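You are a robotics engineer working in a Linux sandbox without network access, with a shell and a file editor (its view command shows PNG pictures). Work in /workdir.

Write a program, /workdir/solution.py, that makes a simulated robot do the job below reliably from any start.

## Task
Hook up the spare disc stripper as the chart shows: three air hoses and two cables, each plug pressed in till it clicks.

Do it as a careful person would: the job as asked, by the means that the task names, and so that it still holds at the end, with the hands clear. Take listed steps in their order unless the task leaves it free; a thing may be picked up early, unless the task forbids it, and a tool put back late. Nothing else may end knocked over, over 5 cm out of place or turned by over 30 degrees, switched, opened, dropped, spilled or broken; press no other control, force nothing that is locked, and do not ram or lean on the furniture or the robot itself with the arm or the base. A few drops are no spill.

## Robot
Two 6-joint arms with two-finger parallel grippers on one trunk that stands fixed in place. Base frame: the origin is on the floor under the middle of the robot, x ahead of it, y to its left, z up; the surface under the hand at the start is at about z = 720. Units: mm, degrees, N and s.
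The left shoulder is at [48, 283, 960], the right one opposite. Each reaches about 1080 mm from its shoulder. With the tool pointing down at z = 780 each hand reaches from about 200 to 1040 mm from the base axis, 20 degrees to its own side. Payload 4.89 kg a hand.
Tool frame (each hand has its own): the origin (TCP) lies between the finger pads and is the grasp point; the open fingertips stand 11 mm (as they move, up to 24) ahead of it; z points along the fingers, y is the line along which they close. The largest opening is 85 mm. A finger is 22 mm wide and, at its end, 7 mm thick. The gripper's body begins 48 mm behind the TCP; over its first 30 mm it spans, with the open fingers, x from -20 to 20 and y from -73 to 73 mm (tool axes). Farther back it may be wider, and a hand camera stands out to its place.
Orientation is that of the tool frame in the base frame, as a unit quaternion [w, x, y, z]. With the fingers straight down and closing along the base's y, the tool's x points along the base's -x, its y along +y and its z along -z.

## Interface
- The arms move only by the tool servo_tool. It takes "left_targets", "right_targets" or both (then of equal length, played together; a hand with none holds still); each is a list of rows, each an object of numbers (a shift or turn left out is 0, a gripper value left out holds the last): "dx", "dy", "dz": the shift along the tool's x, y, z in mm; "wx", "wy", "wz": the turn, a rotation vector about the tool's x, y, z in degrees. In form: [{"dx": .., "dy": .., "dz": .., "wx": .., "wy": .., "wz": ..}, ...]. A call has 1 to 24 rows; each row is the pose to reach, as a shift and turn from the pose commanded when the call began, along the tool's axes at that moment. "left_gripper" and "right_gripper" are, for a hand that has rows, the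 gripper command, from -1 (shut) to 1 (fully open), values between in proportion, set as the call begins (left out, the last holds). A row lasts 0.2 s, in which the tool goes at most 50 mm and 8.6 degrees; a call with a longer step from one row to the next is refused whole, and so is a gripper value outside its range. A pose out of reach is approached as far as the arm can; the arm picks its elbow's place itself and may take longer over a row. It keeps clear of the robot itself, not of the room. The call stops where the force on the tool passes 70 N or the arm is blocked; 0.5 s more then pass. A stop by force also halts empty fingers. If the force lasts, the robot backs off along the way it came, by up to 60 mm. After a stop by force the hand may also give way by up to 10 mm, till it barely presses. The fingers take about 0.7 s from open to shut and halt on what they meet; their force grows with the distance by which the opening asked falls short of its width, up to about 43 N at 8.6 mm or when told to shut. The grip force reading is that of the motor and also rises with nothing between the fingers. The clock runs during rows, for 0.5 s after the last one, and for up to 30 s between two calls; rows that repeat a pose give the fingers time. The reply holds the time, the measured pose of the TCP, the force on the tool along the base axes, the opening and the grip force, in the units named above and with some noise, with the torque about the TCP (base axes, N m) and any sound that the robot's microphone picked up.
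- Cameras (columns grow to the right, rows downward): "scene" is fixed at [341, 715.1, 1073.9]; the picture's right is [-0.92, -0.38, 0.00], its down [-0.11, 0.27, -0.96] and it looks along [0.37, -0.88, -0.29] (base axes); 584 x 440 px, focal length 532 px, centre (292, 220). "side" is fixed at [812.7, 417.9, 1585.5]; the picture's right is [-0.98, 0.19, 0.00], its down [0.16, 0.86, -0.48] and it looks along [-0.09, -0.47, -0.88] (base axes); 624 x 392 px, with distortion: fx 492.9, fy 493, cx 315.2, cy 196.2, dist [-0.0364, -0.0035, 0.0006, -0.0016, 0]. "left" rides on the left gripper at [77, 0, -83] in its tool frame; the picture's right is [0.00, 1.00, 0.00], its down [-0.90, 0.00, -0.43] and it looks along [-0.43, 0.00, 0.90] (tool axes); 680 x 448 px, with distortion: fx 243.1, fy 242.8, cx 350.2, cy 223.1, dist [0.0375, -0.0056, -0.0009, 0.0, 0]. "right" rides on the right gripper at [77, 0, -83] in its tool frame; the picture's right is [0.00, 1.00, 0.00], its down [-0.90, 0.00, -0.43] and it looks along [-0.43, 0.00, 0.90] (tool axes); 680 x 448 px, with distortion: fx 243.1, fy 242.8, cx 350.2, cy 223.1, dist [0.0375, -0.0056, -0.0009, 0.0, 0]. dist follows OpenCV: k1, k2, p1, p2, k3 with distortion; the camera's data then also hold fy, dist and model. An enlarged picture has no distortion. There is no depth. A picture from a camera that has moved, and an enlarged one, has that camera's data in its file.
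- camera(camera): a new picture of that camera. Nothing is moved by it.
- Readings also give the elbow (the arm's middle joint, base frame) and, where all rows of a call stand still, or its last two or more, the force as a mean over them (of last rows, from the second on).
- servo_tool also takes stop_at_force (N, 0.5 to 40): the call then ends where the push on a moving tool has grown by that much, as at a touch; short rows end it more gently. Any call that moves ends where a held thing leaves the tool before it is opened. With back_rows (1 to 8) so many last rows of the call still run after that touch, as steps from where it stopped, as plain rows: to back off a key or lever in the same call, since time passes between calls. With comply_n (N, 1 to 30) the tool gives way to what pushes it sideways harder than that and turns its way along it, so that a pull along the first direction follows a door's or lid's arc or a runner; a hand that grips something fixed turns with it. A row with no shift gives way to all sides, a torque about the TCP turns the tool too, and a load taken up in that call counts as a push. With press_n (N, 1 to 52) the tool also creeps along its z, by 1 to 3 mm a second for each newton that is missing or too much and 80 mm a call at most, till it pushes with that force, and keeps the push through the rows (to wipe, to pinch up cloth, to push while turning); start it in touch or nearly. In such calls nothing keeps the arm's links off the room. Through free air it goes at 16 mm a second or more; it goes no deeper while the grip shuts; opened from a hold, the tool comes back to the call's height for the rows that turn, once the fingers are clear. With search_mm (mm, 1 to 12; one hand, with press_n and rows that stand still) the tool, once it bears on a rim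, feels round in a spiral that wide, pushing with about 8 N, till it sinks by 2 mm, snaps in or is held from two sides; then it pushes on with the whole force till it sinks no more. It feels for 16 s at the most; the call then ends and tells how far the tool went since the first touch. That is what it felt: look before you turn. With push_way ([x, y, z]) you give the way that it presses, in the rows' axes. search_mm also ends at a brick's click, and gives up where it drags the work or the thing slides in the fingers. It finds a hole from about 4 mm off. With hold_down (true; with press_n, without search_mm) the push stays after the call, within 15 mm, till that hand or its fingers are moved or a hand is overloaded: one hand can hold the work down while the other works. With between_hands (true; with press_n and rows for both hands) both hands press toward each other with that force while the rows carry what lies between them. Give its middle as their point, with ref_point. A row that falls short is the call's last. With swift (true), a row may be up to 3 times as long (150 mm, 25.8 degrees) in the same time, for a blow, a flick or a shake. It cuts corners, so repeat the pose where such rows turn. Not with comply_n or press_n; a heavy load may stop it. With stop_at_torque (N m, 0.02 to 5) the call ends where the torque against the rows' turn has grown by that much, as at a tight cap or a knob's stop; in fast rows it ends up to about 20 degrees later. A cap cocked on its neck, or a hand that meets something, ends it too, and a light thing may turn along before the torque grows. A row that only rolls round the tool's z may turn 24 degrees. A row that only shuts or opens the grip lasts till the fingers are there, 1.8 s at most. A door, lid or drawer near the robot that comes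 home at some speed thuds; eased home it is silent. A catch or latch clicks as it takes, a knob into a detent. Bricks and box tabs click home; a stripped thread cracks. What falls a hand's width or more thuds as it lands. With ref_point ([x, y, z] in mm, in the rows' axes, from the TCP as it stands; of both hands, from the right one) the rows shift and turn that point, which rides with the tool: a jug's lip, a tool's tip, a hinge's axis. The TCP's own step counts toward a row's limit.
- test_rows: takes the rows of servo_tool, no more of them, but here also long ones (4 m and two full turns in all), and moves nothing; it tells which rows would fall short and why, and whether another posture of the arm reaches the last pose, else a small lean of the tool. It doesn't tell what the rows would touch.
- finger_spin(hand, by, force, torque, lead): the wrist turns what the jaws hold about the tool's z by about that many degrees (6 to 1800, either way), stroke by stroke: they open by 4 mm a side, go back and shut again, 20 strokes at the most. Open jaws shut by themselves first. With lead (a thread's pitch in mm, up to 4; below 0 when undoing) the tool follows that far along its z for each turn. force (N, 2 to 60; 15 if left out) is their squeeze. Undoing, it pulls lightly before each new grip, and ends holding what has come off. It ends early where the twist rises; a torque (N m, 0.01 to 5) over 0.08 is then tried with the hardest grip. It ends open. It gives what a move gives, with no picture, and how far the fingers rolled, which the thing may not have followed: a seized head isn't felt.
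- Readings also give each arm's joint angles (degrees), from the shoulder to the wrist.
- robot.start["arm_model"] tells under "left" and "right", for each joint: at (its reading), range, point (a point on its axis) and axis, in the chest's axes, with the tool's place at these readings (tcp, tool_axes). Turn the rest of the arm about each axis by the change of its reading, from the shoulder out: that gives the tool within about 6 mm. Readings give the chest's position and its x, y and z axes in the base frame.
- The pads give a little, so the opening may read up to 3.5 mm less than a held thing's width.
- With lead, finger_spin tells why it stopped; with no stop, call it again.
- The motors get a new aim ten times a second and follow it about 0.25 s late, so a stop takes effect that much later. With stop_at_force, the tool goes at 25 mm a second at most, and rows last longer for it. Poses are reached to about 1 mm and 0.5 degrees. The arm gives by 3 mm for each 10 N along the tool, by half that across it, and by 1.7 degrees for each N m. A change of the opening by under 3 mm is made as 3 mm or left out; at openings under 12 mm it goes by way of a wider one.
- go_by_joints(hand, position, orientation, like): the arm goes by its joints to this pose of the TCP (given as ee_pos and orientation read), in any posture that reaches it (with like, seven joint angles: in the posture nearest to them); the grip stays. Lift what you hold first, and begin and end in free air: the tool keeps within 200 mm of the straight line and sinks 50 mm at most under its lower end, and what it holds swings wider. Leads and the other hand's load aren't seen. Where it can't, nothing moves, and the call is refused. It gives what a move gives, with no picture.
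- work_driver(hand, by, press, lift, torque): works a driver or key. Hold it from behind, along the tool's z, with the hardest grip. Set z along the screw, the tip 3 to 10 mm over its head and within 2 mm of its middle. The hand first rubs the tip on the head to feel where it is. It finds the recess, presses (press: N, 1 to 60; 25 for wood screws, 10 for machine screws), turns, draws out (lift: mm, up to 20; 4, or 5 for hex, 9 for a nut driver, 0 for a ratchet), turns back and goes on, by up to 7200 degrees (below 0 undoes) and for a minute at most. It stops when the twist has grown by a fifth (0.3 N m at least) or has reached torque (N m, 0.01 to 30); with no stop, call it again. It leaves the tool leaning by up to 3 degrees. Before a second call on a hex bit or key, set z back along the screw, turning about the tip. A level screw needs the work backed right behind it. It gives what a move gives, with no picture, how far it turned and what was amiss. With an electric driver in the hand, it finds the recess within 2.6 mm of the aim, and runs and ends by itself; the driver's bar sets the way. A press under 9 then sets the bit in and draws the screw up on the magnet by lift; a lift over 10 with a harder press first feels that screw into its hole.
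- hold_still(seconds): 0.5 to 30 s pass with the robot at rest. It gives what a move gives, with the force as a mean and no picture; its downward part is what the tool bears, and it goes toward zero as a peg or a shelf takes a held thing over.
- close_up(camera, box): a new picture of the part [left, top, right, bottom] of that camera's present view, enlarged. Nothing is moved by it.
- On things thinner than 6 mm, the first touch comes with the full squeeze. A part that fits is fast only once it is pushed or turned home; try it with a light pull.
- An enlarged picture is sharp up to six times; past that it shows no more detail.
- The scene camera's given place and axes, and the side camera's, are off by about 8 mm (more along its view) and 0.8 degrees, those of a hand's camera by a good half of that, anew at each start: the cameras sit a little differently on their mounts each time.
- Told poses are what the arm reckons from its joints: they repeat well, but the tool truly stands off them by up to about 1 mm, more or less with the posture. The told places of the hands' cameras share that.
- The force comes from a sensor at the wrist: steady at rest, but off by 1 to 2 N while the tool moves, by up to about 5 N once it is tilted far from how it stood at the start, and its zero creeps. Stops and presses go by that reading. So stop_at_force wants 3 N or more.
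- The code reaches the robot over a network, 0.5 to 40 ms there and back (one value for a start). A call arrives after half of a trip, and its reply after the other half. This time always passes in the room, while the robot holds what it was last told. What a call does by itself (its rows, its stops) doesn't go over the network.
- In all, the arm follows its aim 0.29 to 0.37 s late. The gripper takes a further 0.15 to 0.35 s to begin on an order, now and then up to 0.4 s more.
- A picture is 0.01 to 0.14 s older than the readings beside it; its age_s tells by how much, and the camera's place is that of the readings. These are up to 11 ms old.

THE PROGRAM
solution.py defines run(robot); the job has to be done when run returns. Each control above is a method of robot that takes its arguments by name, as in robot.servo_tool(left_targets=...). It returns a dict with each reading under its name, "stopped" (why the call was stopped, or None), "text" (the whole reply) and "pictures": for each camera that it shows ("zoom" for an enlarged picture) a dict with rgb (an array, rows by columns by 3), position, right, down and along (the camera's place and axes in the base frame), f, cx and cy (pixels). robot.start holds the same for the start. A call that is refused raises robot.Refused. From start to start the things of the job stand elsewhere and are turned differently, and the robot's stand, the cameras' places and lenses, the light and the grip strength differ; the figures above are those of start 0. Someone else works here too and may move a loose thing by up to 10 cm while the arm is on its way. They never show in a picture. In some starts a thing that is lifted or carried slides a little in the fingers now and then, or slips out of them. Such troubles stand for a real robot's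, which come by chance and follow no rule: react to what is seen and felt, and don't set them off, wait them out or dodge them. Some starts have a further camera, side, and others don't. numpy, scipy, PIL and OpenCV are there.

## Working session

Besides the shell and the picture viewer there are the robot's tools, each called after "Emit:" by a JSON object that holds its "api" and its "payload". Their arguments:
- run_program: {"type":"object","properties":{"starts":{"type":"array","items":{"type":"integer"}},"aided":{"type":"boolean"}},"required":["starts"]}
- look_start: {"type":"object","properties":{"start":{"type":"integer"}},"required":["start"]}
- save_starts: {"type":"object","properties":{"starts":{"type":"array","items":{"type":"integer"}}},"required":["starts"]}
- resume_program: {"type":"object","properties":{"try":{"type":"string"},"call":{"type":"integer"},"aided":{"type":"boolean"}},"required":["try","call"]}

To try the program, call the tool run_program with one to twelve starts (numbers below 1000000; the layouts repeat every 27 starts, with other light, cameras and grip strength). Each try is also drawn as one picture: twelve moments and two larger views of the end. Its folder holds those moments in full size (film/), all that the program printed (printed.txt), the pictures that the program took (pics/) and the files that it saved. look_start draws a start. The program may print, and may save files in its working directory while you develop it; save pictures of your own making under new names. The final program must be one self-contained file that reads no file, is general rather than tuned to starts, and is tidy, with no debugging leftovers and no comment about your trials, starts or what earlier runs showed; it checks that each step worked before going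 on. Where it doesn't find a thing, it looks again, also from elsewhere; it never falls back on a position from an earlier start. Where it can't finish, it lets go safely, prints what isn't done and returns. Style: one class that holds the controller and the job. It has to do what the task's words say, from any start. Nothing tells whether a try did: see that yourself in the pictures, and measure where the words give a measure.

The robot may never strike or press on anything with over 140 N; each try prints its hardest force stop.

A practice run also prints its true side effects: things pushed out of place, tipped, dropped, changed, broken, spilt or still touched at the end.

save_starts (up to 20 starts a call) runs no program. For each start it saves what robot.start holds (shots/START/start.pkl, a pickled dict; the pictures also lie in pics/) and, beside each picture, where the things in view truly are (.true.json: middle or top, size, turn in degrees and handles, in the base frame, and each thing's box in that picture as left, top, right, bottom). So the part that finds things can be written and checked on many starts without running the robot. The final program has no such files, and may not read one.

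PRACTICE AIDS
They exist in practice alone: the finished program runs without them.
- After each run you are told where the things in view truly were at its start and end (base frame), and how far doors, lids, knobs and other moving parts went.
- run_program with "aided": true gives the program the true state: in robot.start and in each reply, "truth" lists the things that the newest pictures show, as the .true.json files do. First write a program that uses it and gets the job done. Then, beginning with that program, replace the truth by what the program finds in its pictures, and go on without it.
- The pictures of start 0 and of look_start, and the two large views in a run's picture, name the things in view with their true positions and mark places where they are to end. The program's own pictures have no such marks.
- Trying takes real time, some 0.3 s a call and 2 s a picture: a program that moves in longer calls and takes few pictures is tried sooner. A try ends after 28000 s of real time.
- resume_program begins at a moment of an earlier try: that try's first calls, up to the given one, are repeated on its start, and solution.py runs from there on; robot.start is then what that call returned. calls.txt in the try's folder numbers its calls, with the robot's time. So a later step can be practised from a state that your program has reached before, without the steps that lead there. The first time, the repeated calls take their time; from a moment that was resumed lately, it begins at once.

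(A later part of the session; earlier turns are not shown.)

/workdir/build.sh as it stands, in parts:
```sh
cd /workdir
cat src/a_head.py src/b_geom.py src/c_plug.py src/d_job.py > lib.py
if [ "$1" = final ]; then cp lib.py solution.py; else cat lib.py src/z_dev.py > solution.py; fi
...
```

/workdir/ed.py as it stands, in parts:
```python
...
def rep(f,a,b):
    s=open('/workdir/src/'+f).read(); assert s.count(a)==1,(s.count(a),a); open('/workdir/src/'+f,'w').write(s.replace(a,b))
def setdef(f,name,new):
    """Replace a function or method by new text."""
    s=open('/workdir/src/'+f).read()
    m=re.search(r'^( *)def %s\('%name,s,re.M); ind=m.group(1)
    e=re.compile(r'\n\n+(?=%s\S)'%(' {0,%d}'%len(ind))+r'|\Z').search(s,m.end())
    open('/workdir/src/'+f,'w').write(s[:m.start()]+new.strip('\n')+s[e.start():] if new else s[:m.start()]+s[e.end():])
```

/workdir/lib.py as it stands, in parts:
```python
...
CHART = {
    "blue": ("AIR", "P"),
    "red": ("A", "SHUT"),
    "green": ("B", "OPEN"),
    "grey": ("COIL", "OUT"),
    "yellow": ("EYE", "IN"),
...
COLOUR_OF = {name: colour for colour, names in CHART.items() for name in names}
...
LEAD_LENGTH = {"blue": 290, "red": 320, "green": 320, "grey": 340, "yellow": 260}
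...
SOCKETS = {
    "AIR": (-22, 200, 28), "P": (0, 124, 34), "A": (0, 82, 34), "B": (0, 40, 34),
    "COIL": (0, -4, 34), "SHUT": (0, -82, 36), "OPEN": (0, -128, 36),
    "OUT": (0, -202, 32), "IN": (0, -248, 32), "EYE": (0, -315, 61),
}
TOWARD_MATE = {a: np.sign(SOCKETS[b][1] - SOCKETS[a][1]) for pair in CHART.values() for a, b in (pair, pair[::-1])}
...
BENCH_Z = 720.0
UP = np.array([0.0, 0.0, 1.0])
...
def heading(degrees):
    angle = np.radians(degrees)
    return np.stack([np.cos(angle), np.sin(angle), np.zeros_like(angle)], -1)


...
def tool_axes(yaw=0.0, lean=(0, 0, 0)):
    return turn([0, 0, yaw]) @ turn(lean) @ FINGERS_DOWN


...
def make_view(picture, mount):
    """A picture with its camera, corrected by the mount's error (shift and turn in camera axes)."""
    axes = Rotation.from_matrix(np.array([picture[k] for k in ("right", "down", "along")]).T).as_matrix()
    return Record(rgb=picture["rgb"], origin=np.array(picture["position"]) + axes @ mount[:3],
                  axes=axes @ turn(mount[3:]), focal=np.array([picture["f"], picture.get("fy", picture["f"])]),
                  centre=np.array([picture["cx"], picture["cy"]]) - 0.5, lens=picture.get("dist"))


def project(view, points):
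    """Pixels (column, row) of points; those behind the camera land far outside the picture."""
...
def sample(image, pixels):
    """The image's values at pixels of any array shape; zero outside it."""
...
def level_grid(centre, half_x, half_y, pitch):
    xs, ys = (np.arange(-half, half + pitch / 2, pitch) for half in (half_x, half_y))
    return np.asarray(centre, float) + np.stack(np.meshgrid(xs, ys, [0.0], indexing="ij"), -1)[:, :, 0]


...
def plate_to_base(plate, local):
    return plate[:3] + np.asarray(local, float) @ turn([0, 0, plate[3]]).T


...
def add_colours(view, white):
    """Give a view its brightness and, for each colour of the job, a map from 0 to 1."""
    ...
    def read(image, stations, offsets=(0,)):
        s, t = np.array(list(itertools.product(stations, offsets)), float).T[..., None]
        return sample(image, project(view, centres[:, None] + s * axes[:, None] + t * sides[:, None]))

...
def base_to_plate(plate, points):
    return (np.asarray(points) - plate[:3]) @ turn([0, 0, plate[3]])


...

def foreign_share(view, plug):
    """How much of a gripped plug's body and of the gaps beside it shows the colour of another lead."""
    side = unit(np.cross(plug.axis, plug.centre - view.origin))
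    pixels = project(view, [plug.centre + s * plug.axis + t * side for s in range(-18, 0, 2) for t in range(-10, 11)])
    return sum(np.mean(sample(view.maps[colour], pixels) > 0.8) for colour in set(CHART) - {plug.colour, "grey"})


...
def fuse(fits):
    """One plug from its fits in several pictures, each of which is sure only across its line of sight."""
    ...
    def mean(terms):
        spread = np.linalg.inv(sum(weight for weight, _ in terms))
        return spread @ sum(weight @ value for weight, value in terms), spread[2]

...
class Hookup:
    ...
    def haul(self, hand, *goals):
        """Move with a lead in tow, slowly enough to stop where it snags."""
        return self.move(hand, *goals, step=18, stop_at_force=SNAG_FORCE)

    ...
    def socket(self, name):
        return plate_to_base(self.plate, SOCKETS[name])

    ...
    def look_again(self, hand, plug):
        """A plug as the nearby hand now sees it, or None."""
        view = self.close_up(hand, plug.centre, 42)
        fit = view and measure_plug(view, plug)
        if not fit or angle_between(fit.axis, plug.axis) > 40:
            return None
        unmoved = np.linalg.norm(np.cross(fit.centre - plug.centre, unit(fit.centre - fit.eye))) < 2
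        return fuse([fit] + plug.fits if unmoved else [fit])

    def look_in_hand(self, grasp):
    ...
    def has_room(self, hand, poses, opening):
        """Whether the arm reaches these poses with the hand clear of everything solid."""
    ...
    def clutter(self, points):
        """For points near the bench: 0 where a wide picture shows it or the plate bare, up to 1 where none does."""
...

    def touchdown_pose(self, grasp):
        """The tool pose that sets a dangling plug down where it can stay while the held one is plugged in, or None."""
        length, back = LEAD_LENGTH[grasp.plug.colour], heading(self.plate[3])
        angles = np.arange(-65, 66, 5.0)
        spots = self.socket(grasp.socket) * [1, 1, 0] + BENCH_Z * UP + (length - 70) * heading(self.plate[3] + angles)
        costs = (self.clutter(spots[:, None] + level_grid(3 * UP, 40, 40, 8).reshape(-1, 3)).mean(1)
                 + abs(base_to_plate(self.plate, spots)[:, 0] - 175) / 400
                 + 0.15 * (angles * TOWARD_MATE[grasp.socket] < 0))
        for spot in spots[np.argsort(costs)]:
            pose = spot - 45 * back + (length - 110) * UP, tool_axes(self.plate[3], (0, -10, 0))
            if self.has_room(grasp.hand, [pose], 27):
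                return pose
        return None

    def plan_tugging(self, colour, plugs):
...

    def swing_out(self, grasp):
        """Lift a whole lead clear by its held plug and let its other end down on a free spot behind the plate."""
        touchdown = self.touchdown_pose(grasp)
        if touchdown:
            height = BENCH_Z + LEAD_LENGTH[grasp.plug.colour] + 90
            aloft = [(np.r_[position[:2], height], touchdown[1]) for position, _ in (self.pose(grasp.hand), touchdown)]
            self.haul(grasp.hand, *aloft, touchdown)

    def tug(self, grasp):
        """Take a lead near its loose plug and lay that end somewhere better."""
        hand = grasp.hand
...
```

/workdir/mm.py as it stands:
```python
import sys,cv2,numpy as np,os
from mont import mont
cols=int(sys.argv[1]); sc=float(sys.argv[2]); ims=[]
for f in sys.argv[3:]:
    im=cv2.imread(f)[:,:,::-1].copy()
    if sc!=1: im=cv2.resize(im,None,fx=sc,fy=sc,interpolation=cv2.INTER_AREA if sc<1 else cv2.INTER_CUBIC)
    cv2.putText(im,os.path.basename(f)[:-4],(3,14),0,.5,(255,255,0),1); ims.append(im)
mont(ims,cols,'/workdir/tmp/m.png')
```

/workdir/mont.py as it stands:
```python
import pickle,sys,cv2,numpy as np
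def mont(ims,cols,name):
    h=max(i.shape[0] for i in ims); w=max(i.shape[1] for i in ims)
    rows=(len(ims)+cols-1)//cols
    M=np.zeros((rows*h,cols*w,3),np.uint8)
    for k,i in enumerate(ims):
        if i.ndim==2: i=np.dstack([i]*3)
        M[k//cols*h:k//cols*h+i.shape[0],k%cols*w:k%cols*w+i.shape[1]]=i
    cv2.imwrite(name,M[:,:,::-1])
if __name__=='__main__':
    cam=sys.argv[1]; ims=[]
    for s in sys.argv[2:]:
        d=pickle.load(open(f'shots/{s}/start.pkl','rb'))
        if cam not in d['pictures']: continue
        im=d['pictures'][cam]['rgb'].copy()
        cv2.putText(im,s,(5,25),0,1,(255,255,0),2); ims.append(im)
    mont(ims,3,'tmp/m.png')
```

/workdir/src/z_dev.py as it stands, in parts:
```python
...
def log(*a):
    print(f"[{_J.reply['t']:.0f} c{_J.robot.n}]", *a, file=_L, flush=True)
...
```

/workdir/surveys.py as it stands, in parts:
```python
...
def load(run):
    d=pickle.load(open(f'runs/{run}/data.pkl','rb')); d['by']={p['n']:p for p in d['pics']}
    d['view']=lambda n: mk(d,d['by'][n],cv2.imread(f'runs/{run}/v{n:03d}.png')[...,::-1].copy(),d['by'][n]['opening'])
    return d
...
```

```bash
cd /workdir && sed -n 1,158p src/c_plug.py
```

```text
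# ---------------------------------------------------------------- colours

def ramp(value, zero, one):
    return np.clip((value - zero) / (one - zero), 0, 1)


def white_of(view, plate):
    """A camera's colour cast, from the bare steel at the plate's front."""
    strip = plate_to_base(plate, level_grid([-68, -50, 4], 8, 250, 4))
    colours = sample(view.rgb, project(view, strip)).reshape(-1, 3).astype(float)
    colours = colours[(colours.min(1) > 20) & (colours.max(1) < 240)]
    return np.median(colours / colours.mean(1, keepdims=True), 0) if len(colours) else np.ones(3)


def add_colours(view, white):
    """Give a view its brightness and, for each colour of the job, a map from 0 to 1."""
    rgb = cv2.GaussianBlur(view.rgb.astype(np.float32) / white.astype(np.float32), (0, 0), 0.6)
    view.logs = np.log(rgb + 4)
    red, blue = view.logs[..., 0] - view.logs[..., 1], view.logs[..., 2] - view.logs[..., 1]
    view.light = rgb.max(2)
    view.maps = {
        "red": ramp(red, 0.25, 0.55) * ramp(blue, -0.7, -0.4),
        "blue": ramp(blue, 0.17, 0.38),
        "yellow": ramp(blue, -0.35, -0.7) * ramp(red, -0.15, 0.0) * ramp(red, 0.6, 0.4),
        "green": ramp(red, -0.3, -0.48) * ramp(blue, -0.22, -0.36),
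        "grey": ramp(np.hypot(red + 0.02, blue), 0.18, 0.09),
        "bench": ramp(np.hypot(red + 0.23, blue + 0.16), 0.17, 0.12),
    }
    return view


def in_sight(view, points):
    return sample(view.open, project(view, points)) > 0.5


def box_corners(box):
    return np.array(list(itertools.product(box[:2], box[2:4], box[4:])), float)


def blank_out(view, field, bodies):
    """A copy of a field that is zero wherever one of these bodies, each given by its corners, shows."""
    field = field.copy()
    for corners in bodies:
        pixels = np.clip(project(view, corners), -20000, 20000)
        cv2.fillConvexPoly(field, cv2.convexHull(np.rint(pixels).astype(np.int32)), 0)
    return field


def field_beside(view, plate, boxes):
    """A view's open field, less where these local boxes show."""
    return blank_out(view, view.open, [plate_to_base(plate, box_corners((*box[:4], 0, box[4]))) for box in boxes])


def find_chart(views, plate):
    """The middle and yaw of the chart's lower edge, as a pose (x, y, z, yaw), or None."""
    along = np.linspace(-1, 1, 29) * (CHART_HALF_WIDTH - 6)
    ends = np.array([-1, 1]).repeat(3) * (CHART_HALF_WIDTH + np.tile([8, 16, 24], 2))
    card = np.outer(along, [0, 1, 0]) + 6 * CHART_SLOPE
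    bench = np.r_[np.outer(along, [0, 1, 0]) - [6, 0, 0], np.outer(ends, [0, 1, 0]) + 3 * CHART_SLOPE]
    middles = plate_to_base(plate, level_grid([290, -50, 0], 140, 400, 4)[:, ::2]).reshape(-1, 3)
    best, pose = 0.5, None
    for yaw in plate[3] + np.arange(-24, 25, 1.5):
        shares = []
        for points, colour in ((card, "grey"), (bench, "bench")):
            places = middles[:, None] + points @ turn([0, 0, yaw]).T
            pixels = [project(view, places) for view in views]
            seen = [sample(view.open, p) for view, p in zip(views, pixels)]
            match = sum(s * sample(view.maps[colour], p) for view, p, s in zip(views, pixels, seen))
            shares.append(((match + 0.05) / (sum(seen) + 0.1)).mean(1))
        score = shares[0] * shares[1]
        if score.max() > best:
            best, pose = score.max(), np.r_[middles[score.argmax()], yaw]
    return pose


# ---------------------------------------------------------------- finding plugs

def plug_likeness(view, colour, centres, axes):
    """How well one picture agrees with a plug at each of these poses, up to about 1."""
    sides = unit(np.cross(axes, centres - view.origin))

    def read(image, stations, offsets=(0,)):
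        s, t = np.array(list(itertools.product(stations, offsets)), float).T[..., None]
        return sample(image, project(view, centres[:, None] + s * axes[:, None] + t * sides[:, None]))

    own = view.maps[colour]
    body_light = read(view.light, (-16, -9, -2)).min(1, keepdims=True) + 1

    def darkness(stations, offsets=(0,)):
        return ramp(read(view.light, stations, offsets) / body_light, 0.75, 0.4).mean(1)

    body = read(own, (-19, -14, -9, -5, -1), (-5, 0, 5)).mean(1)
    beside = read(own, (-16, -9, -2), (-11, 11)).mean(1)
    collar = read(view.maps["grey"], (4, 7), (-2, 2)).mean(1)
    lead = read(own, (-31, -34)).mean(1)
    boot = darkness((-24.5,))
    if colour == "grey":
        boot *= 1 - 0.5 * darkness((-24.5,), (-8, 8))
        pin = darkness((12, 16, 19), (-2, 2)) * (1 - 0.6 * darkness((13, 18), (-9, 9)) - 0.4 * darkness((5, 27)))
        return body * (0.15 + 0.27 * (1 - beside) + 0.33 * pin + 0.18 * boot + 0.05 * collar + 0.05 * lead)
    pin = darkness((12, 16, 19)) if colour in CABLES else read(view.maps["grey"], (12, 16, 19)).mean(1)
    return body * (0.3 + 0.25 * (1 - beside) + 0.15 * pin + 0.1 * boot + 0.12 * collar + 0.08 * lead)


def sphere_directions(count):
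    height = 1 - 2 * (np.arange(count) + 0.5) / count
    return heading(137.508 * np.arange(count)) * np.sqrt(1 - height ** 2)[:, None] + height[:, None] * UP


def best_likeness(views, colour, centres, axes, spread=3.0):
    """The plug that fits the pictures best, starting from these guesses."""
    random = np.random.default_rng(0)
    for stage in range(9):
        scores = np.mean([plug_likeness(view, colour, centres, axes) for view in views], 0)
        lowest = centres[:, 2] + np.minimum(-19 * axes[:, 2], 9 * axes[:, 2]) - BODY_RADIUS - BENCH_Z
        scores -= 0.03 * np.maximum(-lowest - 1, 0) + 0.0015 * abs(lowest) + 0.03 * abs(axes[:, 2])
        top = np.argsort(-scores)[:12]
        best = Record(colour=colour, centre=centres[top[0]], axis=axes[top[0]], likeness=scores[top[0]])
        parents = np.resize(top, 180)
        noise = random.normal(size=(2, 180, 3)) * 0.8 ** stage
        noise[:, :len(top)] = 0
        axes, centres = unit(axes[parents] + 0.15 * noise[1]), centres[parents] + spread * noise[0]
    return best


def plug_guesses(views, colour, plate, allowed, lookalikes):
    """Likely plugs of one colour in wide pictures, the likeliest first; lookalikes are local boxes to pass over."""
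    floor = plate_to_base(plate, level_grid([60, -50, BODY_RADIUS], 332, 620, 4))
    space = floor[:, :, None] + np.arange(0, 80, 6.0)[:, None] * UP
    pixels = [project(view, space) for view in views]
    seen = [sample(field_beside(view, plate, lookalikes), p) for view, p in zip(views, pixels)]

    def bodies(view):
        own = view.maps[colour]
        return cv2.GaussianBlur(cv2.morphologyEx(own, cv2.MORPH_TOPHAT, np.ones((25, 25))), (0, 0), 3)

    def pins(view):
        light = cv2.GaussianBlur(view.light, (0, 0), 1.2)
        return 1 - light / (cv2.morphologyEx(light, cv2.MORPH_CLOSE, np.ones((15, 15))) + 8)

    guesses, directions = [], sphere_directions(260)
    for feature, station, count in [(bodies, BODY_MIDDLE, 25)] + [(pins, 15.5, 60)] * (colour in CABLES):
        votes = sum(s * sample(feature(view), p) for view, p, s in zip(views, pixels, seen))
        votes = votes / (sum(seen) + 0.3) - 0.002 * (space[..., 2] - BENCH_Z)
        peaks = (votes == ndimage.maximum_filter(votes, 5)) & (votes > 0.15)
        anchors = space[peaks][np.argsort(-votes[peaks])]
        for anchor in anchors[allowed(anchors)][:count]:
            clear = [view for view in views if in_sight(view, anchor) and not behind_block(view, anchor, plate)]
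            if clear:
                guess = best_likeness(clear, colour, anchor - station * directions, directions)
                guess.likeness -= 0.1 / len(clear)
                guesses.append(guess)
    return sorted(guesses, key=lambda guess: -guess.likeness)


def base_to_plate(plate, points):
    return (np.asarray(points) - plate[:3]) @ turn([0, 0, plate[3]])
```

```bash
cd /workdir && cat > t25.py <<'EOF'
import glob,re,pickle,sys
from lib import *
rows=[]
for run in sorted(glob.glob('runs/0[1-4]*_start*')):
    try: d=pickle.load(open(run+'/data.pkl','rb')); T=open(run+'/texts.txt').read(); L=open(run+'/log.txt').read().split('\n')
    except Exception: continue
    pics={p['n']:p for p in d['pics']}
    for m in re.finditer(r"^(\d+) servo_tool \{'(left|right)_targets': \(3, \[0\]\), '\w+_gripper': -1.0\}",T,re.M):
        n=int(m[1]); p=pics.get(n-1)
        if not p or p['hand']!=m[2] or p['opening']>24: continue
        im=cv2.imread(f'{run}/v{n-1:03d}.png')
        if im is None: continue
        p=dict(p,rgb=im[...,::-1].copy()); v=add_colours(make_view(p,d['mounts'][p['hand']]),d['white'][p['hand']])
        def cn(l):
            q=re.match(r'\[\d+ c(\d+)\]',l); return int(q[1]) if q else -1
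        col=[l.split()[3] for l in L if ' find_plugs ' in l and cn(l)<n]
        if not col: continue
        col=col[-1]
        after=[l for l in L if n<=cn(l)<=n+4 and (' pick ' in l or 'look_in_hand' in l or 'limit at 70' in l)]
        op=float(re.search(p['hand']+r'_opening: ([\d.-]+)',T[m.end():])[1])
        out=('STOP ' if any('limit at 70' in l for l in after) else '')+('CAUGHT ' if any('CAUGHT' in l for l in after) else '')+('FAIL ' if any('pick False' in l for l in after) else '')+('WIDE ' if op>16.2 else '')
        pos,ax=p['tool']
        pts=pos+np.array([(x,y,z) for x in np.linspace(-9,9,7) for y in np.linspace(-10.5,10.5,22) for z in (10,15,20)])@ax.T
        px=project(v,pts)
        s=sum(np.mean(sample(v.maps[c],px)>0.8) for c in set(CHART)-{col,'grey'})
        rows.append((s,run[5:],n-1,col,op,out))
rows.sort(reverse=True)
print(len(rows))
for r in rows:
    if r[0]>0.004 or r[5]: print('%.3f'%r[0],*r[1:])
EOF
python3 t25.py
```

```text
687
0.169 017_start26 253 grey 15.1 CAUGHT 
0.167 039_start260109 228 green 0.0 FAIL 
0.152 048_start344421 243 green 3.2 STOP FAIL 
0.123 017_start26 83 red 15.1 
0.117 017_start26 272 grey 14.5 
0.108 039_start519944 144 red 14.8 FAIL 
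0.095 039_start579386 128 red 14.8 
0.089 039_start989890 409 grey 15.2 
0.089 028_start43 274 grey 15.4 
0.089 017_start11 252 grey 15.6 
0.076 017_start18 113 red 15.1 
0.071 017_start15 83 red 15.2 
0.069 028_start42 115 red 15.6 
0.063 039_start260109 110 red 15.2 
0.050 027_start49 127 red 15.2 
0.043 017_start25 121 red 12.0 
0.043 027_start36 185 green 13.9 
0.030 048_start260109 76 blue 15.2 
0.028 017_start21 150 red 15.2 
0.026 028_start32 261 green 15.7 
0.015 017_start23 169 red 15.1 
0.013 039_start986310 109 red 15.3 
0.013 027_start47 136 red 15.0 
0.013 016_start4 109 red 15.6 
0.009 028_start32 315 grey 15.4 
0.009 014_start16 201 green 15.7 
0.006 039_start260109 254 green 0.0 FAIL 
0.006 039_start206286 273 grey 15.2 
0.004 039_start986310 414 grey 15.3 
0.004 039_start845377 223 green 15.5 
0.004 039_start449876 131 red 15.2 
0.004 028_start44 114 red 15.6 
0.004 028_start35 267 grey 15.6 
0.004 027_start40 200 green 15.7 
0.000 039_start519944 245 green 0.0 FAIL 
0.000 028_start44 328 yellow 15.6 FAIL 
0.000 028_start39 217 green 15.2 FAIL 
0.000 028_start38 363 yellow 0.0 FAIL 
0.000 028_start32 368 yellow 0.0 FAIL 
0.000 027_start50 149 red 15.6 FAIL 
0.000 027_start36 262 green 15.2 FAIL 
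0.000 017_start23 217 green 0.0 FAIL 
0.000 017_start18 242 green 10.0 FAIL 
0.000 017_start18 211 green 0.0 FAIL 
0.000 017_start18 196 green 0.0 FAIL 
0.000 017_start18 181 green 0.0 FAIL 
0.000 017_start18 166 green 0.0 FAIL 
```

```bash
cd /workdir/runs && python3 - <<'EOF'
import subprocess
L="""017_start26 253
039_start260109 228
017_start26 83
017_start26 272
039_start519944 144
039_start579386 128
039_start989890 409
028_start43 274
017_start11 252
017_start18 113
017_start15 83
028_start42 115
039_start260109 110
027_start49 127
017_start25 121
027_start36 185
048_start260109 76
017_start21 150
028_start32 261
039_start260109 254""".split('\n')
subprocess.run(['python3','mm.py','5','0.5']+[f'runs/{l.split()[0]}/v{int(l.split()[1]):03d}.png' for l in L],cwd='/workdir')
EOF
```

```text
(no output)
```

View /workdir/tmp/m.png

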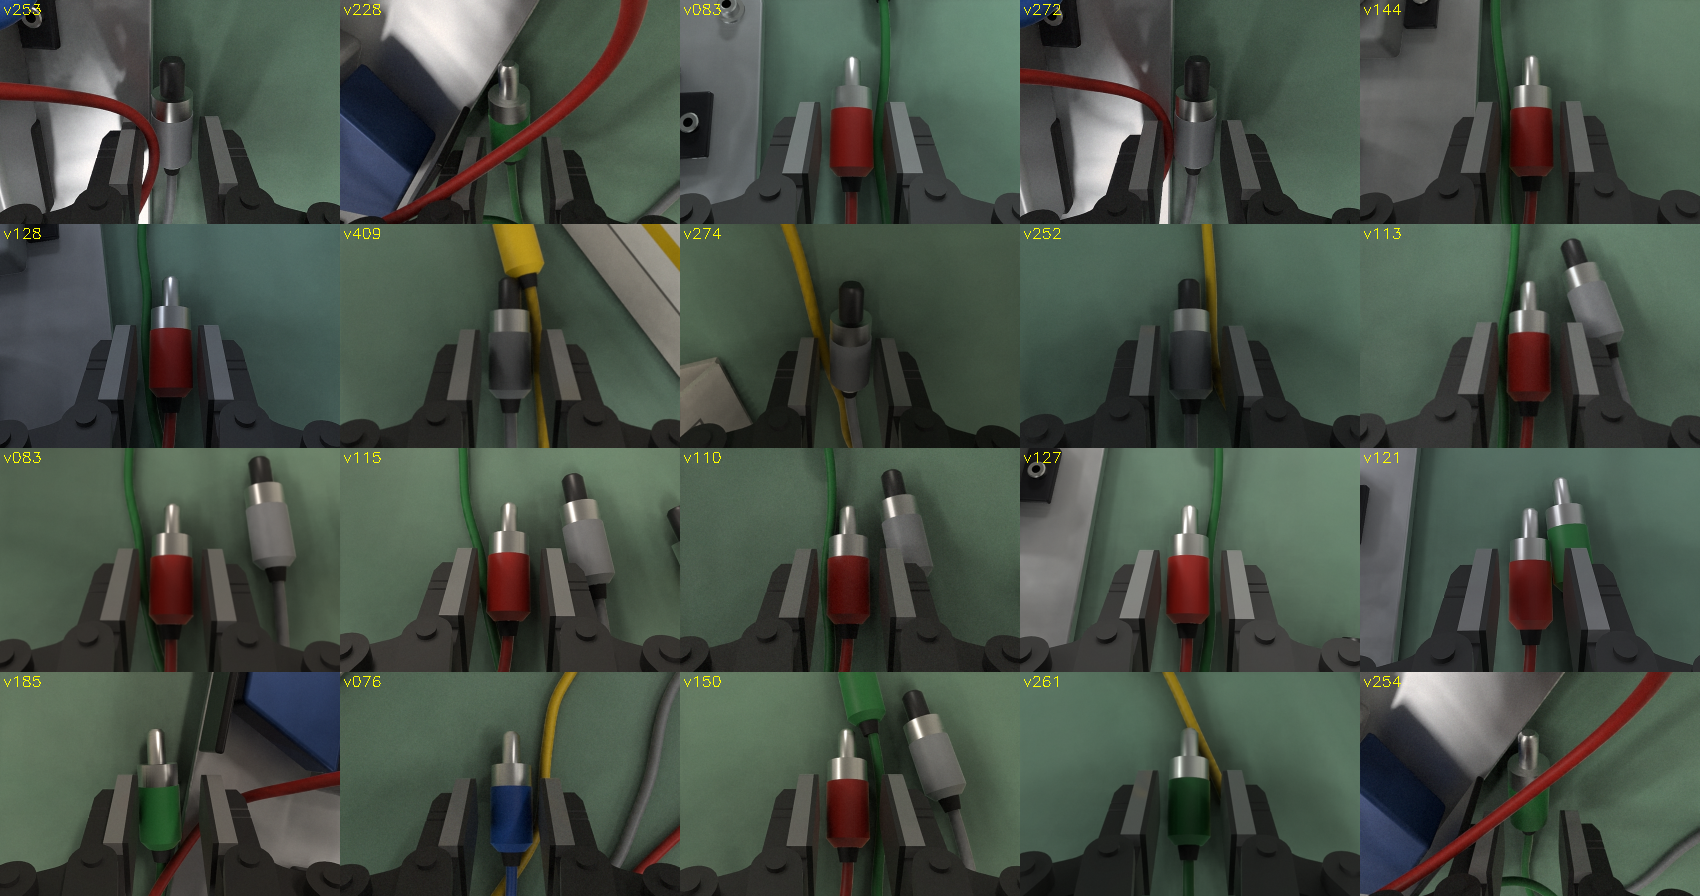

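```bash
cd /workdir && cat > t26.py <<'EOF'
import sys,re,pickle
from lib import *
np.set_printoptions(suppress=True,precision=0)
for run in sys.argv[1:]:
    L=open(f'runs/{run}/log.txt').read().split('\n'); d=pickle.load(open(f'runs/{run}/data.pkl','rb'))
    for i,l in enumerate(L):
        if ' touchdown_pose ' in l:
            name=l.split()[3]; s=plate_to_base(d['plate'],SOCKETS[name])
            if 'None' in l: print(run,l); continue
            td=np.array(re.search(r'\w \[([^\]]*)\]',l)[1].split(),float)
            out=[]
            for key in('look_in_hand','find_plugs'):
                k=next((x for x in L[i:] if f' {key} ' in x),'')
                try: tr=eval(k.split('TRUE')[1].rsplit(' (',1)[0])
                except Exception: continue
                if tr: out.append(max((np.array(t[0]) for t in tr),key=lambda c:np.linalg.norm((c-s)[:2]))-s*[1,1,0])
            nxt=next((x for x in L[i:] if ' plan_plugging ' in x),'')
            print(run[-6:],l.split()[1],name.ljust(4),'spot',(td-s)[:2]+[45,0],'->',*out,re.findall(r' h-?\d+ e-?\d+',k)[:1],'NONE' if 'plugging None' in nxt else nxt.split('cost')[-1][:4])
EOF
python3 t26.py 048_start344421 048_start428232 048_start260109; python3 mm.py 4 0.62 runs/048_start260109/f{119,120,121,122,123,124,125,126,127,128,129,130,131,132,133,134,135,136,137,138,139,140,141,142}.png 2>/dev/null || python3 mm.py 4 0.62 $(ls runs/048_start260109/f1[2-4]?.png | head -8) $(ls runs/048_start260109/f4[34]?.png | head -8)
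```

```text
344421 c39] P    spot [ 180. -126.] -> [ 129. -164.  728.] [ 120. -213.  728.] [' h-104 e0']  50 
344421 c171] A    spot [ 177. -177.] -> [  85. -210.  728.] [ 177. -241.  728.] [' h-80 e0']  2 (
344421 c269] OPEN spot [177. 177.] -> [ 81. 174. 728.] [ 78. 173. 729.] [' h139 e0'] NONE
344421 c401] COIL spot [ 135. -234.] -> [ 195. -204.  728.] [ 265. -194.  728.] [' h-47 e0']  -2 
344421 c480] IN   spot [172.  80.] -> [231.  43. 730.] [244.  47. 730.] [' h20 e-15']  16 
428232 c38] AIR  spot [217. -39.] -> [219. -84. 728.] [243. -84. 728.] [' h-43 e0']  36 
428232 c117] SHUT spot [177. 176.] -> [231.  68. 728.] [233.  80. 728.] [' h-45 e-0']  36 
428232 c192] B    spot [ 176. -177.] -> [ 77. -92. 728.] [ 76. -93. 728.] [' h-109 e0'] NONE
428232 c327] OUT  spot [155. 221.] -> [165. 198. 728.] [179. 266. 728.] [' h76 e0']  -2 
428232 c404] IN   spot [172.  80.] -> [207.  44. 730.] [239.  58. 730.] [' h28 e-14']  5 (
260109 c39] P    spot [169. 141.] -> [ 207. -116.  728.] [ 203. -143.  728.] [' h-59 e0']  97 
260109 c122] SHUT spot [217. 124.] -> [222. 100. 728.] [283. 141. 728.] [' h45 e0']  4 (
260109 c198] B    spot [250.  -1.] -> [208. 105. 728.] [227. 119. 728.] [' h80 e0'] NONE
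260109 c325] OUT  spot [207. 173.] -> [219. 168. 728.] [257. 205. 728.] [' h51 e0']  3 (
260109 c430] IN   spot [156. 109.] -> [189.  60. 730.] [231.  83. 730.] [' h34 e-14']  4 (
```

View /workdir/tmp/m.png

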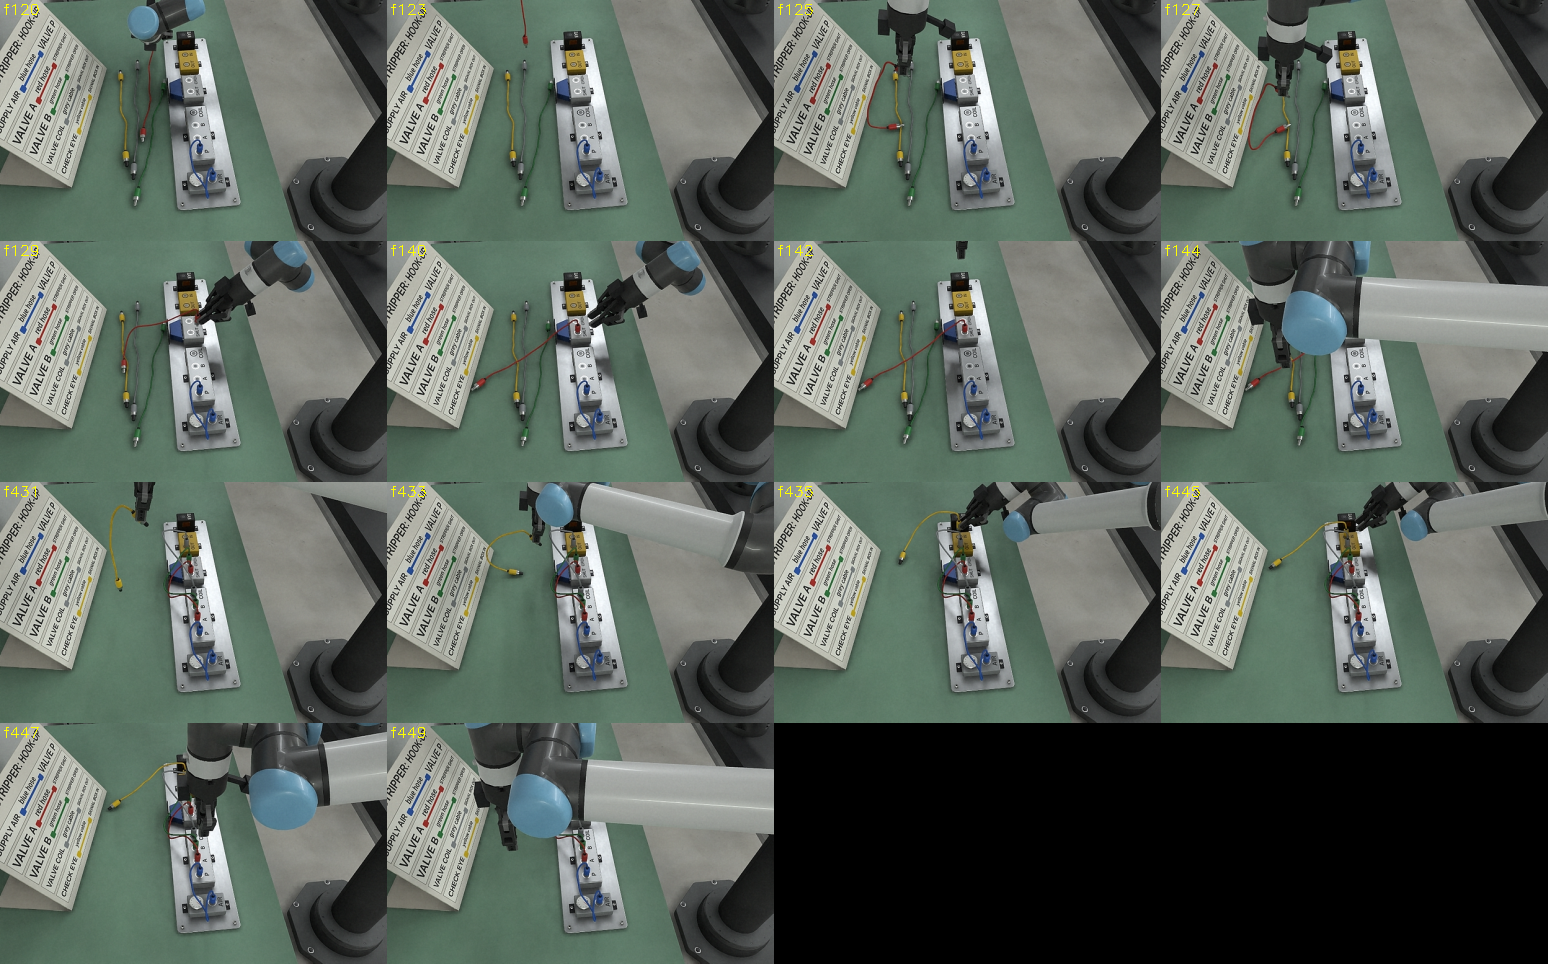

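```bash
cd /workdir && cat > e41.py <<'EOF'
from ed import *
setdef('d_job.py','swing_out','''
    def swing_out(self, grasp):
        """Lift a whole lead clear by its held plug, and lay it out from a free spot behind the plate to the socket."""
        hand, touchdown = grasp.hand, self.touchdown_pose(grasp)
        if touchdown:
            landing, axes = touchdown
            aloft = [(np.r_[position[:2], landing[2] + 140], axes) for position in (self.pose(hand)[0], landing)]
            drawn = np.r_[(0.85 * self.socket(grasp.socket) + 0.15 * landing)[:2], BENCH_Z + 180], axes
            self.haul(hand, *aloft, touchdown, drawn)
''')
setdef('d_job.py','touchdown_pose','''
    def touchdown_pose(self, grasp):
        """The tool pose that sets a dangling plug down where it can stay while the held one is plugged in, or None."""
        length, angles = LEAD_LENGTH[grasp.plug.colour], np.arange(-66, 67, 3.0)
        spots = self.socket(grasp.socket) * [1, 1, 0] + BENCH_Z * UP + length * heading(self.plate[3] + angles)
        costs = (self.clutter(spots[:, None] + level_grid(3 * UP, 40, 40, 8).reshape(-1, 3)).mean(1)
                 + abs(base_to_plate(self.plate, spots)[:, 0] - 170) / 300
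                 + 0.15 * (angles * TOWARD_MATE[grasp.socket] < 0))
        for spot in spots[np.argsort(costs)]:
            pose = spot - 45 * heading(self.plate[3]) + (length - 50) * UP, tool_axes(self.plate[3], (0, -10, 0))
            if self.has_room(grasp.hand, [pose], 27):
                return pose
        return None
''')
rep('c_plug.py','''def foreign_share(view, plug):
    """How much of a gripped plug's body and of the gaps beside it shows the colour of another lead."""''','''def foreign_share(view, plug, colours=CHART):
    """How much of a gripped plug's body and of the gaps beside it shows another lead of one of these colours."""''')
rep('c_plug.py','for colour in set(CHART) - {plug.colour, "grey"})','for colour in set(colours) - {plug.colour, "grey"})')
rep('d_job.py','''        return fuse([fit] + plug.fits if unmoved else [fit])
''','''        plug = fuse([fit] + plug.fits if unmoved else [fit])
        plug.alone = foreign_share(view, fit, map(COLOUR_OF.get, self.seated)) < 0.05
        return plug
''')
EOF
python3 e41.py && sh build.sh && cat > t27.py <<'EOF'
import pickle,re
from lib import *
for run,n,col in [('017_start26',253,'grey'),('039_start260109',228,'green'),('048_start344421',243,'green'),('048_start344421',239,'green'),('017_start26',272,'grey'),('027_start36',185,'green'),('039_start260109',254,'green')]:
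    d=pickle.load(open(f'runs/{run}/data.pkl','rb')); p=next(p for p in d['pics'] if p['n']==n)
    p=dict(p,rgb=cv2.imread(f'runs/{run}/v{n:03d}.png')[...,::-1].copy()); v=add_colours(make_view(p,d['mounts'][p['hand']]),d['white'][p['hand']])
    l=[l for l in open(f'runs/{run}/log.txt') if f'c{n}] measure_plug' in l][0]
    m=re.search(r'\[([^\]]*)\] h(-?\d+) e(-?\d+)',l.split('measure_plug')[1])
    if not m: print(run,n,'no fit'); continue
    h,e=np.radians([float(m[2]),float(m[3])]); plug=Record(colour=col,centre=np.array(m[1].split(),float),axis=np.array([np.cos(h)*np.cos(e),np.sin(h)*np.cos(e),np.sin(e)]))
    print(run,n,foreign_share(v,plug,map(COLOUR_OF.get,p['seated'])))
EOF
python3 t27.py
```

```text
1465 lines
017_start26 253 no fit
039_start260109 228 no fit
048_start344421 243 0.0
048_start344421 239 0.12169312169312169
017_start26 272 0.09523809523809523
027_start36 185 0.0
039_start260109 254 no fit
```

```bash
cd /workdir && cp src_039/c_plug.py src/c_plug.py && cat > e42.py <<'EOF'
from ed import *
rep('d_job.py','''        plug = fuse([fit] + plug.fits if unmoved else [fit])
        plug.alone = foreign_share(view, fit, map(COLOUR_OF.get, self.seated)) < 0.05
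        return plug
''','''        return fuse([fit] + plug.fits if unmoved else [fit])
''')
EOF
python3 e42.py && sh build.sh
```

```text
1463 lines
```

Emit:
{"api": "run_program", "payload": {"starts": [344421,428232,260109,519944,845377,449876], "aided": true}}

```text
start 344421: the program ran to its end; ended at 951 s after 616 calls; force stops 0; side effects: none; picture: runs/049_start344421/film.png
truly, at the start (base frame, mm): blue hose middle [592.0, 68.0, 723.0]; blue hose plug middle [602.0, 238.0, 728.0], turned -4.0 degrees; blue hose plug middle [581.0, -102.0, 728.0], turned 177.0 degrees; red hose middle [791.0, 99.0, 723.0]; red hose plug middle [783.0, 284.0, 728.0], turned -177.0 degrees; red hose plug middle [799.0, -86.0, 728.0], turned -23.0 degrees; green hose middle [826.0, 194.0, 723.0]; green hose plug middle [869.0, 374.0, 728.0], turned 167.0 degrees; green hose plug middle [785.0, 14.0, 728.0], turned -24.0 degrees; grey cable middle [917.0, 30.0, 726.0]; grey cable plug middle [991.0, 209.0, 728.0], turned 155.0 degrees; grey cable plug middle [881.0, -161.0, 728.0], turned -8.0 degrees; yellow cable middle [923.0, 135.0, 724.0]; yellow cable plug middle [902.0, 288.0, 728.0], turned -173.0 degrees; yellow cable plug middle [961.0, -15.0, 728.0], turned 15.0 degrees
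truly, at the end (base frame, mm): blue hose middle [670.0, 228.0, 775.0]; blue hose plug middle [676.0, 300.0, 757.0], turned -135.0 degrees; blue hose plug middle [698.0, 223.0, 763.0], turned 175.0 degrees; red hose middle [738.0, 92.0, 772.0]; red hose plug middle [698.0, 182.0, 763.0], turned -11.0 degrees; red hose plug middle [698.0, 18.0, 765.0], turned 166.0 degrees; green hose middle [734.0, 50.0, 780.0]; green hose plug middle [698.0, -28.0, 765.0], turned -30.0 degrees; green hose plug middle [698.0, 140.0, 763.0], turned -150.0 degrees; grey cable middle [735.0, -10.0, 840.0]; grey cable plug middle [698.0, 96.0, 763.0], turned -17.0 degrees; grey cable plug middle [698.0, -102.0, 761.0], turned 179.0 degrees; yellow cable middle [720.0, -183.0, 856.0]; yellow cable plug middle [698.0, -215.0, 790.0], turned 23.0 degrees; yellow cable plug middle [698.0, -148.0, 761.0], turned 175.0 degrees
All ten plugs are home.

start 428232: the program ran to its end; ended at 815 s after 535 calls; force stops 0; side effects: none; picture: runs/049_start428232/film.png
truly, at the start (base frame, mm): blue hose middle [593.0, 116.0, 723.0]; blue hose plug middle [586.0, 286.0, 728.0], turned 2.0 degrees; blue hose plug middle [596.0, -54.0, 728.0], turned -180.0 degrees; red hose middle [745.0, -3.0, 726.0]; red hose plug middle [609.0, 12.0, 733.0], turned 116.0 degrees; red hose plug middle [782.0, -156.0, 728.0], turned -178.0 degrees; green hose middle [795.0, 134.0, 723.0]; green hose plug middle [800.0, 319.0, 728.0], turned -179.0 degrees; green hose plug middle [781.0, -50.0, 728.0], turned -13.0 degrees; grey cable middle [910.0, 11.0, 723.0]; grey cable plug middle [863.0, 201.0, 728.0], turned -165.0 degrees; grey cable plug middle [956.0, -178.0, 728.0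], turned -161.0 degrees; yellow cable middle [951.0, 161.0, 723.0]; yellow cable plug middle [949.0, 316.0, 728.0], turned -177.0 degrees; yellow cable plug middle [953.0, 6.0, 728.0], turned -8.0 degrees
truly, at the end (base frame, mm): blue hose middle [721.0, 261.0, 776.0]; blue hose plug middle [676.0, 300.0, 757.0], turned 16.0 degrees; blue hose plug middle [698.0, 224.0, 763.0], turned 165.0 degrees; red hose middle [734.0, 89.0, 769.0]; red hose plug middle [698.0, 18.0, 765.0], turned 16.0 degrees; red hose plug middle [698.0, 182.0, 763.0], turned 135.0 degrees; green hose middle [739.0, 54.0, 792.0]; green hose plug middle [698.0, 140.0, 763.0], turned -165.0 degrees; green hose plug middle [698.0, -28.0, 765.0], turned -13.0 degrees; grey cable middle [686.0, 27.0, 802.0]; grey cable plug middle [698.0, 96.0, 763.0], turned 15.0 degrees; grey cable plug middle [698.0, -102.0, 761.0], turned -180.0 degrees; yellow cable middle [721.0, -184.0, 855.0]; yellow cable plug middle [698.0, -215.0, 790.0], turned 11.0 degrees; yellow cable plug middle [698.0, -148.0, 761.0], turned 180.0 degrees
All ten plugs are home.

start 260109: the program ran to its end; ended at 879 s after 590 calls; force stops 0; side effects: none; picture: runs/049_start260109/film.png
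truly, at the start (base frame, mm): blue hose middle [569.0, -53.0, 723.0]; blue hose plug middle [577.0, 117.0, 728.0], turned -3.0 degrees; blue hose plug middle [562.0, -223.0, 728.0], turned 178.0 degrees; red hose middle [828.0, -138.0, 723.0]; red hose plug middle [850.0, 45.0, 728.0], turned 173.0 degrees; red hose plug middle [805.0, -322.0, 728.0], turned -8.0 degrees; green hose middle [821.0, 38.0, 723.0]; green hose plug middle [866.0, 217.0, 728.0], turned 166.0 degrees; green hose plug middle [775.0, -141.0, 728.0], turned 167.0 degrees; grey cable middle [865.0, -44.0, 723.0]; grey cable plug middle [875.0, 151.0, 728.0], turned 179.0 degrees; grey cable plug middle [855.0, -238.0, 728.0], turned -178.0 degrees; yellow cable middle [924.0, -55.0, 723.0]; yellow cable plug middle [919.0, 100.0, 728.0], turned -176.0 degrees; yellow cable plug middle [930.0, -210.0, 728.0], turned -7.0 degrees
truly, at the end (base frame, mm): blue hose middle [724.0, 151.0, 782.0]; blue hose plug middle [698.0, 124.0, 763.0], turned 11.0 degrees; blue hose plug middle [676.0, 200.0, 757.0], turned 106.0 degrees; red hose middle [721.0, 26.0, 791.0]; red hose plug middle [698.0, 82.0, 763.0], turned 133.0 degrees; red hose plug middle [698.0, -82.0, 765.0], turned -179.0 degrees; green hose middle [730.0, -49.0, 775.0]; green hose plug middle [698.0, 40.0, 763.0], turned 10.0 degrees; green hose plug middle [698.0, -128.0, 765.0], turned 105.0 degrees; grey cable middle [689.0, -74.0, 799.0]; grey cable plug middle [697.0, -4.0, 763.0], turned 15.0 degrees; grey cable plug middle [698.0, -202.0, 761.0], turned 168.0 degrees; yellow cable middle [720.0, -283.0, 856.0]; yellow cable plug middle [697.0, -315.0, 790.0], turned 10.0 degrees; yellow cable plug middle [698.0, -248.0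, 762.0], turned -173.0 degrees
All ten plugs are home.

start 519944: the program ran to its end; ended at 804 s after 503 calls; force stops 0; side effects: none; picture: runs/049_start519944/film.png
truly, at the start (base frame, mm): blue hose middle [566.0, 41.0, 723.0]; blue hose plug middle [551.0, 211.0, 728.0], turned 5.0 degrees; blue hose plug middle [581.0, -128.0, 728.0], turned -175.0 degrees; red hose middle [805.0, -4.0, 724.0]; red hose plug middle [809.0, 175.0, 728.0], turned 172.0 degrees; red hose plug middle [809.0, -186.0, 728.0], turned -4.0 degrees; green hose middle [801.0, 73.0, 724.0]; green hose plug middle [801.0, 247.0, 728.0], turned -13.0 degrees; green hose plug middle [782.0, -92.0, 728.0], turned 161.0 degrees; grey cable middle [917.0, -71.0, 723.0]; grey cable plug middle [868.0, 118.0, 728.0], turned -164.0 degrees; grey cable plug middle [964.0, -260.0, 728.0], turned -161.0 degrees; yellow cable middle [903.0, 116.0, 723.0]; yellow cable plug middle [891.0, 271.0, 728.0], turned -173.0 degrees; yellow cable plug middle [916.0, -38.0, 728.0], turned -5.0 degrees
truly, at the end (base frame, mm): blue hose middle [711.0, 233.0, 788.0]; blue hose plug middle [698.0, 174.0, 763.0], turned 1.0 degrees; blue hose plug middle [676.0, 250.0, 757.0], turned 135.0 degrees; red hose middle [732.0, 46.0, 775.0]; red hose plug middle [698.0, 132.0, 763.0], turned -15.0 degrees; red hose plug middle [698.0, -32.0, 765.0], turned 135.0 degrees; green hose middle [737.0, -14.0, 789.0]; green hose plug middle [698.0, 90.0, 763.0], turned -62.0 degrees; green hose plug middle [698.0, -78.0, 765.0], turned 153.0 degrees; grey cable middle [684.0, -24.0, 802.0]; grey cable plug middle [697.0, 46.0, 763.0], turned 44.0 degrees; grey cable plug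 middle [698.0, -152.0, 761.0], turned 178.0 degrees; yellow cable middle [719.0, -233.0, 856.0]; yellow cable plug middle [697.0, -265.0, 790.0], turned 16.0 degrees; yellow cable plug middle [698.0, -198.0, 761.0], turned -169.0 degrees
All ten plugs are home.

start 845377: the program ran to its end; ended at 818 s after 525 calls; force stops 0; side effects: none; picture: runs/049_start845377/film.png
truly, at the start (base frame, mm): blue hose middle [598.0, 3.0, 723.0]; blue hose plug middle [592.0, 173.0, 728.0], turned 2.0 degrees; blue hose plug middle [604.0, -167.0, 728.0], turned -178.0 degrees; red hose middle [815.0, -96.0, 723.0]; red hose plug middle [796.0, 87.0, 728.0], turned -174.0 degrees; red hose plug middle [834.0, -280.0, 728.0], turned -173.0 degrees; green hose middle [842.0, 89.0, 723.0]; green hose plug middle [869.0, 270.0, 728.0], turned -12.0 degrees; green hose plug middle [782.0, -80.0, 728.0], turned 160.0 degrees; grey cable middle [846.0, 9.0, 724.0]; grey cable plug middle [807.0, 199.0, 728.0], turned -170.0 degrees; grey cable plug middle [862.0, -181.0, 728.0], turned -8.0 degrees; yellow cable middle [929.0, -58.0, 723.0]; yellow cable plug middle [941.0, 97.0, 728.0], turned 178.0 degrees; yellow cable plug middle [918.0, -213.0, 728.0], turned -13.0 degrees
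truly, at the end (base frame, mm): blue hose middle [730.0, 205.0, 783.0]; blue hose plug middle [698.0, 174.0, 763.0], turned 1.0 degrees; blue hose plug middle [676.0, 250.0, 757.0], turned 108.0 degrees; red hose middle [734.0, 37.0, 769.0]; red hose plug middle [698.0, 132.0, 763.0], turned -2.0 degrees; red hose plug middle [698.0, -32.0, 765.0], turned 158.0 degrees; green hose middle [739.0, 9.0, 783.0]; green hose plug middle [698.0, 90.0, 763.0], turned 165.0 degrees; green hose plug middle [698.0, -78.0, 765.0], turned -3.0 degrees; grey cable middle [732.0, -31.0, 830.0]; grey cable plug middle [698.0, -152.0, 761.0], turned 75.0 degrees; grey cable plug middle [698.0, 46.0, 763.0], turned -82.0 degrees; yellow cable middle [722.0, -234.0, 855.0]; yellow cable plug middle [698.0, -265.0, 790.0], turned 7.0 degrees; yellow cable plug middle [698.0, -198.0, 761.0], turned -178.0 degrees
All ten plugs are home.

start 449876: the program ran to its end; ended at 956 s after 632 calls; force stops 0; side effects: none; picture: runs/049_start449876/film.png
truly, at the start (base frame, mm): blue hose middle [583.0, 13.0, 723.0]; blue hose plug middle [584.0, 183.0, 728.0], turned -1.0 degrees; blue hose plug middle [582.0, -157.0, 728.0], turned 180.0 degrees; red hose middle [790.0, -70.0, 723.0]; red hose plug middle [773.0, 113.0, 728.0], turned 1.0 degrees; red hose plug middle [806.0, -252.0, 728.0], turned -179.0 degrees; green hose middle [818.0, 74.0, 723.0]; green hose plug middle [821.0, 246.0, 728.0], turned 159.0 degrees; green hose plug middle [851.0, -103.0, 728.0], turned 3.0 degrees; grey cable middle [798.0, 71.0, 728.0]; grey cable plug middle [874.0, 249.0, 728.0], turned 150.0 degrees; grey cable plug middle [773.0, -121.0, 728.0], turned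 -2.0 degrees; yellow cable middle [959.0, 84.0, 723.0]; yellow cable plug middle [957.0, 239.0, 728.0], turned -177.0 degrees; yellow cable plug middle [961.0, -71.0, 728.0], turned -8.0 degrees
truly, at the end (base frame, mm): blue hose middle [716.0, 228.0, 785.0]; blue hose plug middle [698.0, 174.0, 763.0], turned 11.0 degrees; blue hose plug middle [676.0, 250.0, 757.0], turned 136.0 degrees; red hose middle [734.0, 58.0, 778.0]; red hose plug middle [698.0, 132.0, 763.0], turned 135.0 degrees; red hose plug middle [698.0, -32.0, 765.0], turned 169.0 degrees; green hose middle [733.0, 8.0, 778.0]; green hose plug middle [698.0, 90.0, 763.0], turned 45.0 degrees; green hose plug middle [698.0, -78.0, 765.0], turned -165.0 degrees; grey cable middle [703.0, -81.0, 834.0]; grey cable plug middle [698.0, 46.0, 763.0], turned 174.0 degrees; grey cable plug middle [698.0, -152.0, 761.0], turned -16.0 degrees; yellow cable middle [714.0, -211.0, 853.0]; yellow cable plug middle [698.0, -265.0, 790.0], turned 29.0 degrees; yellow cable plug middle [698.0, -198.0, 761.0], turned 177.0 degrees
All ten plugs are home.
```

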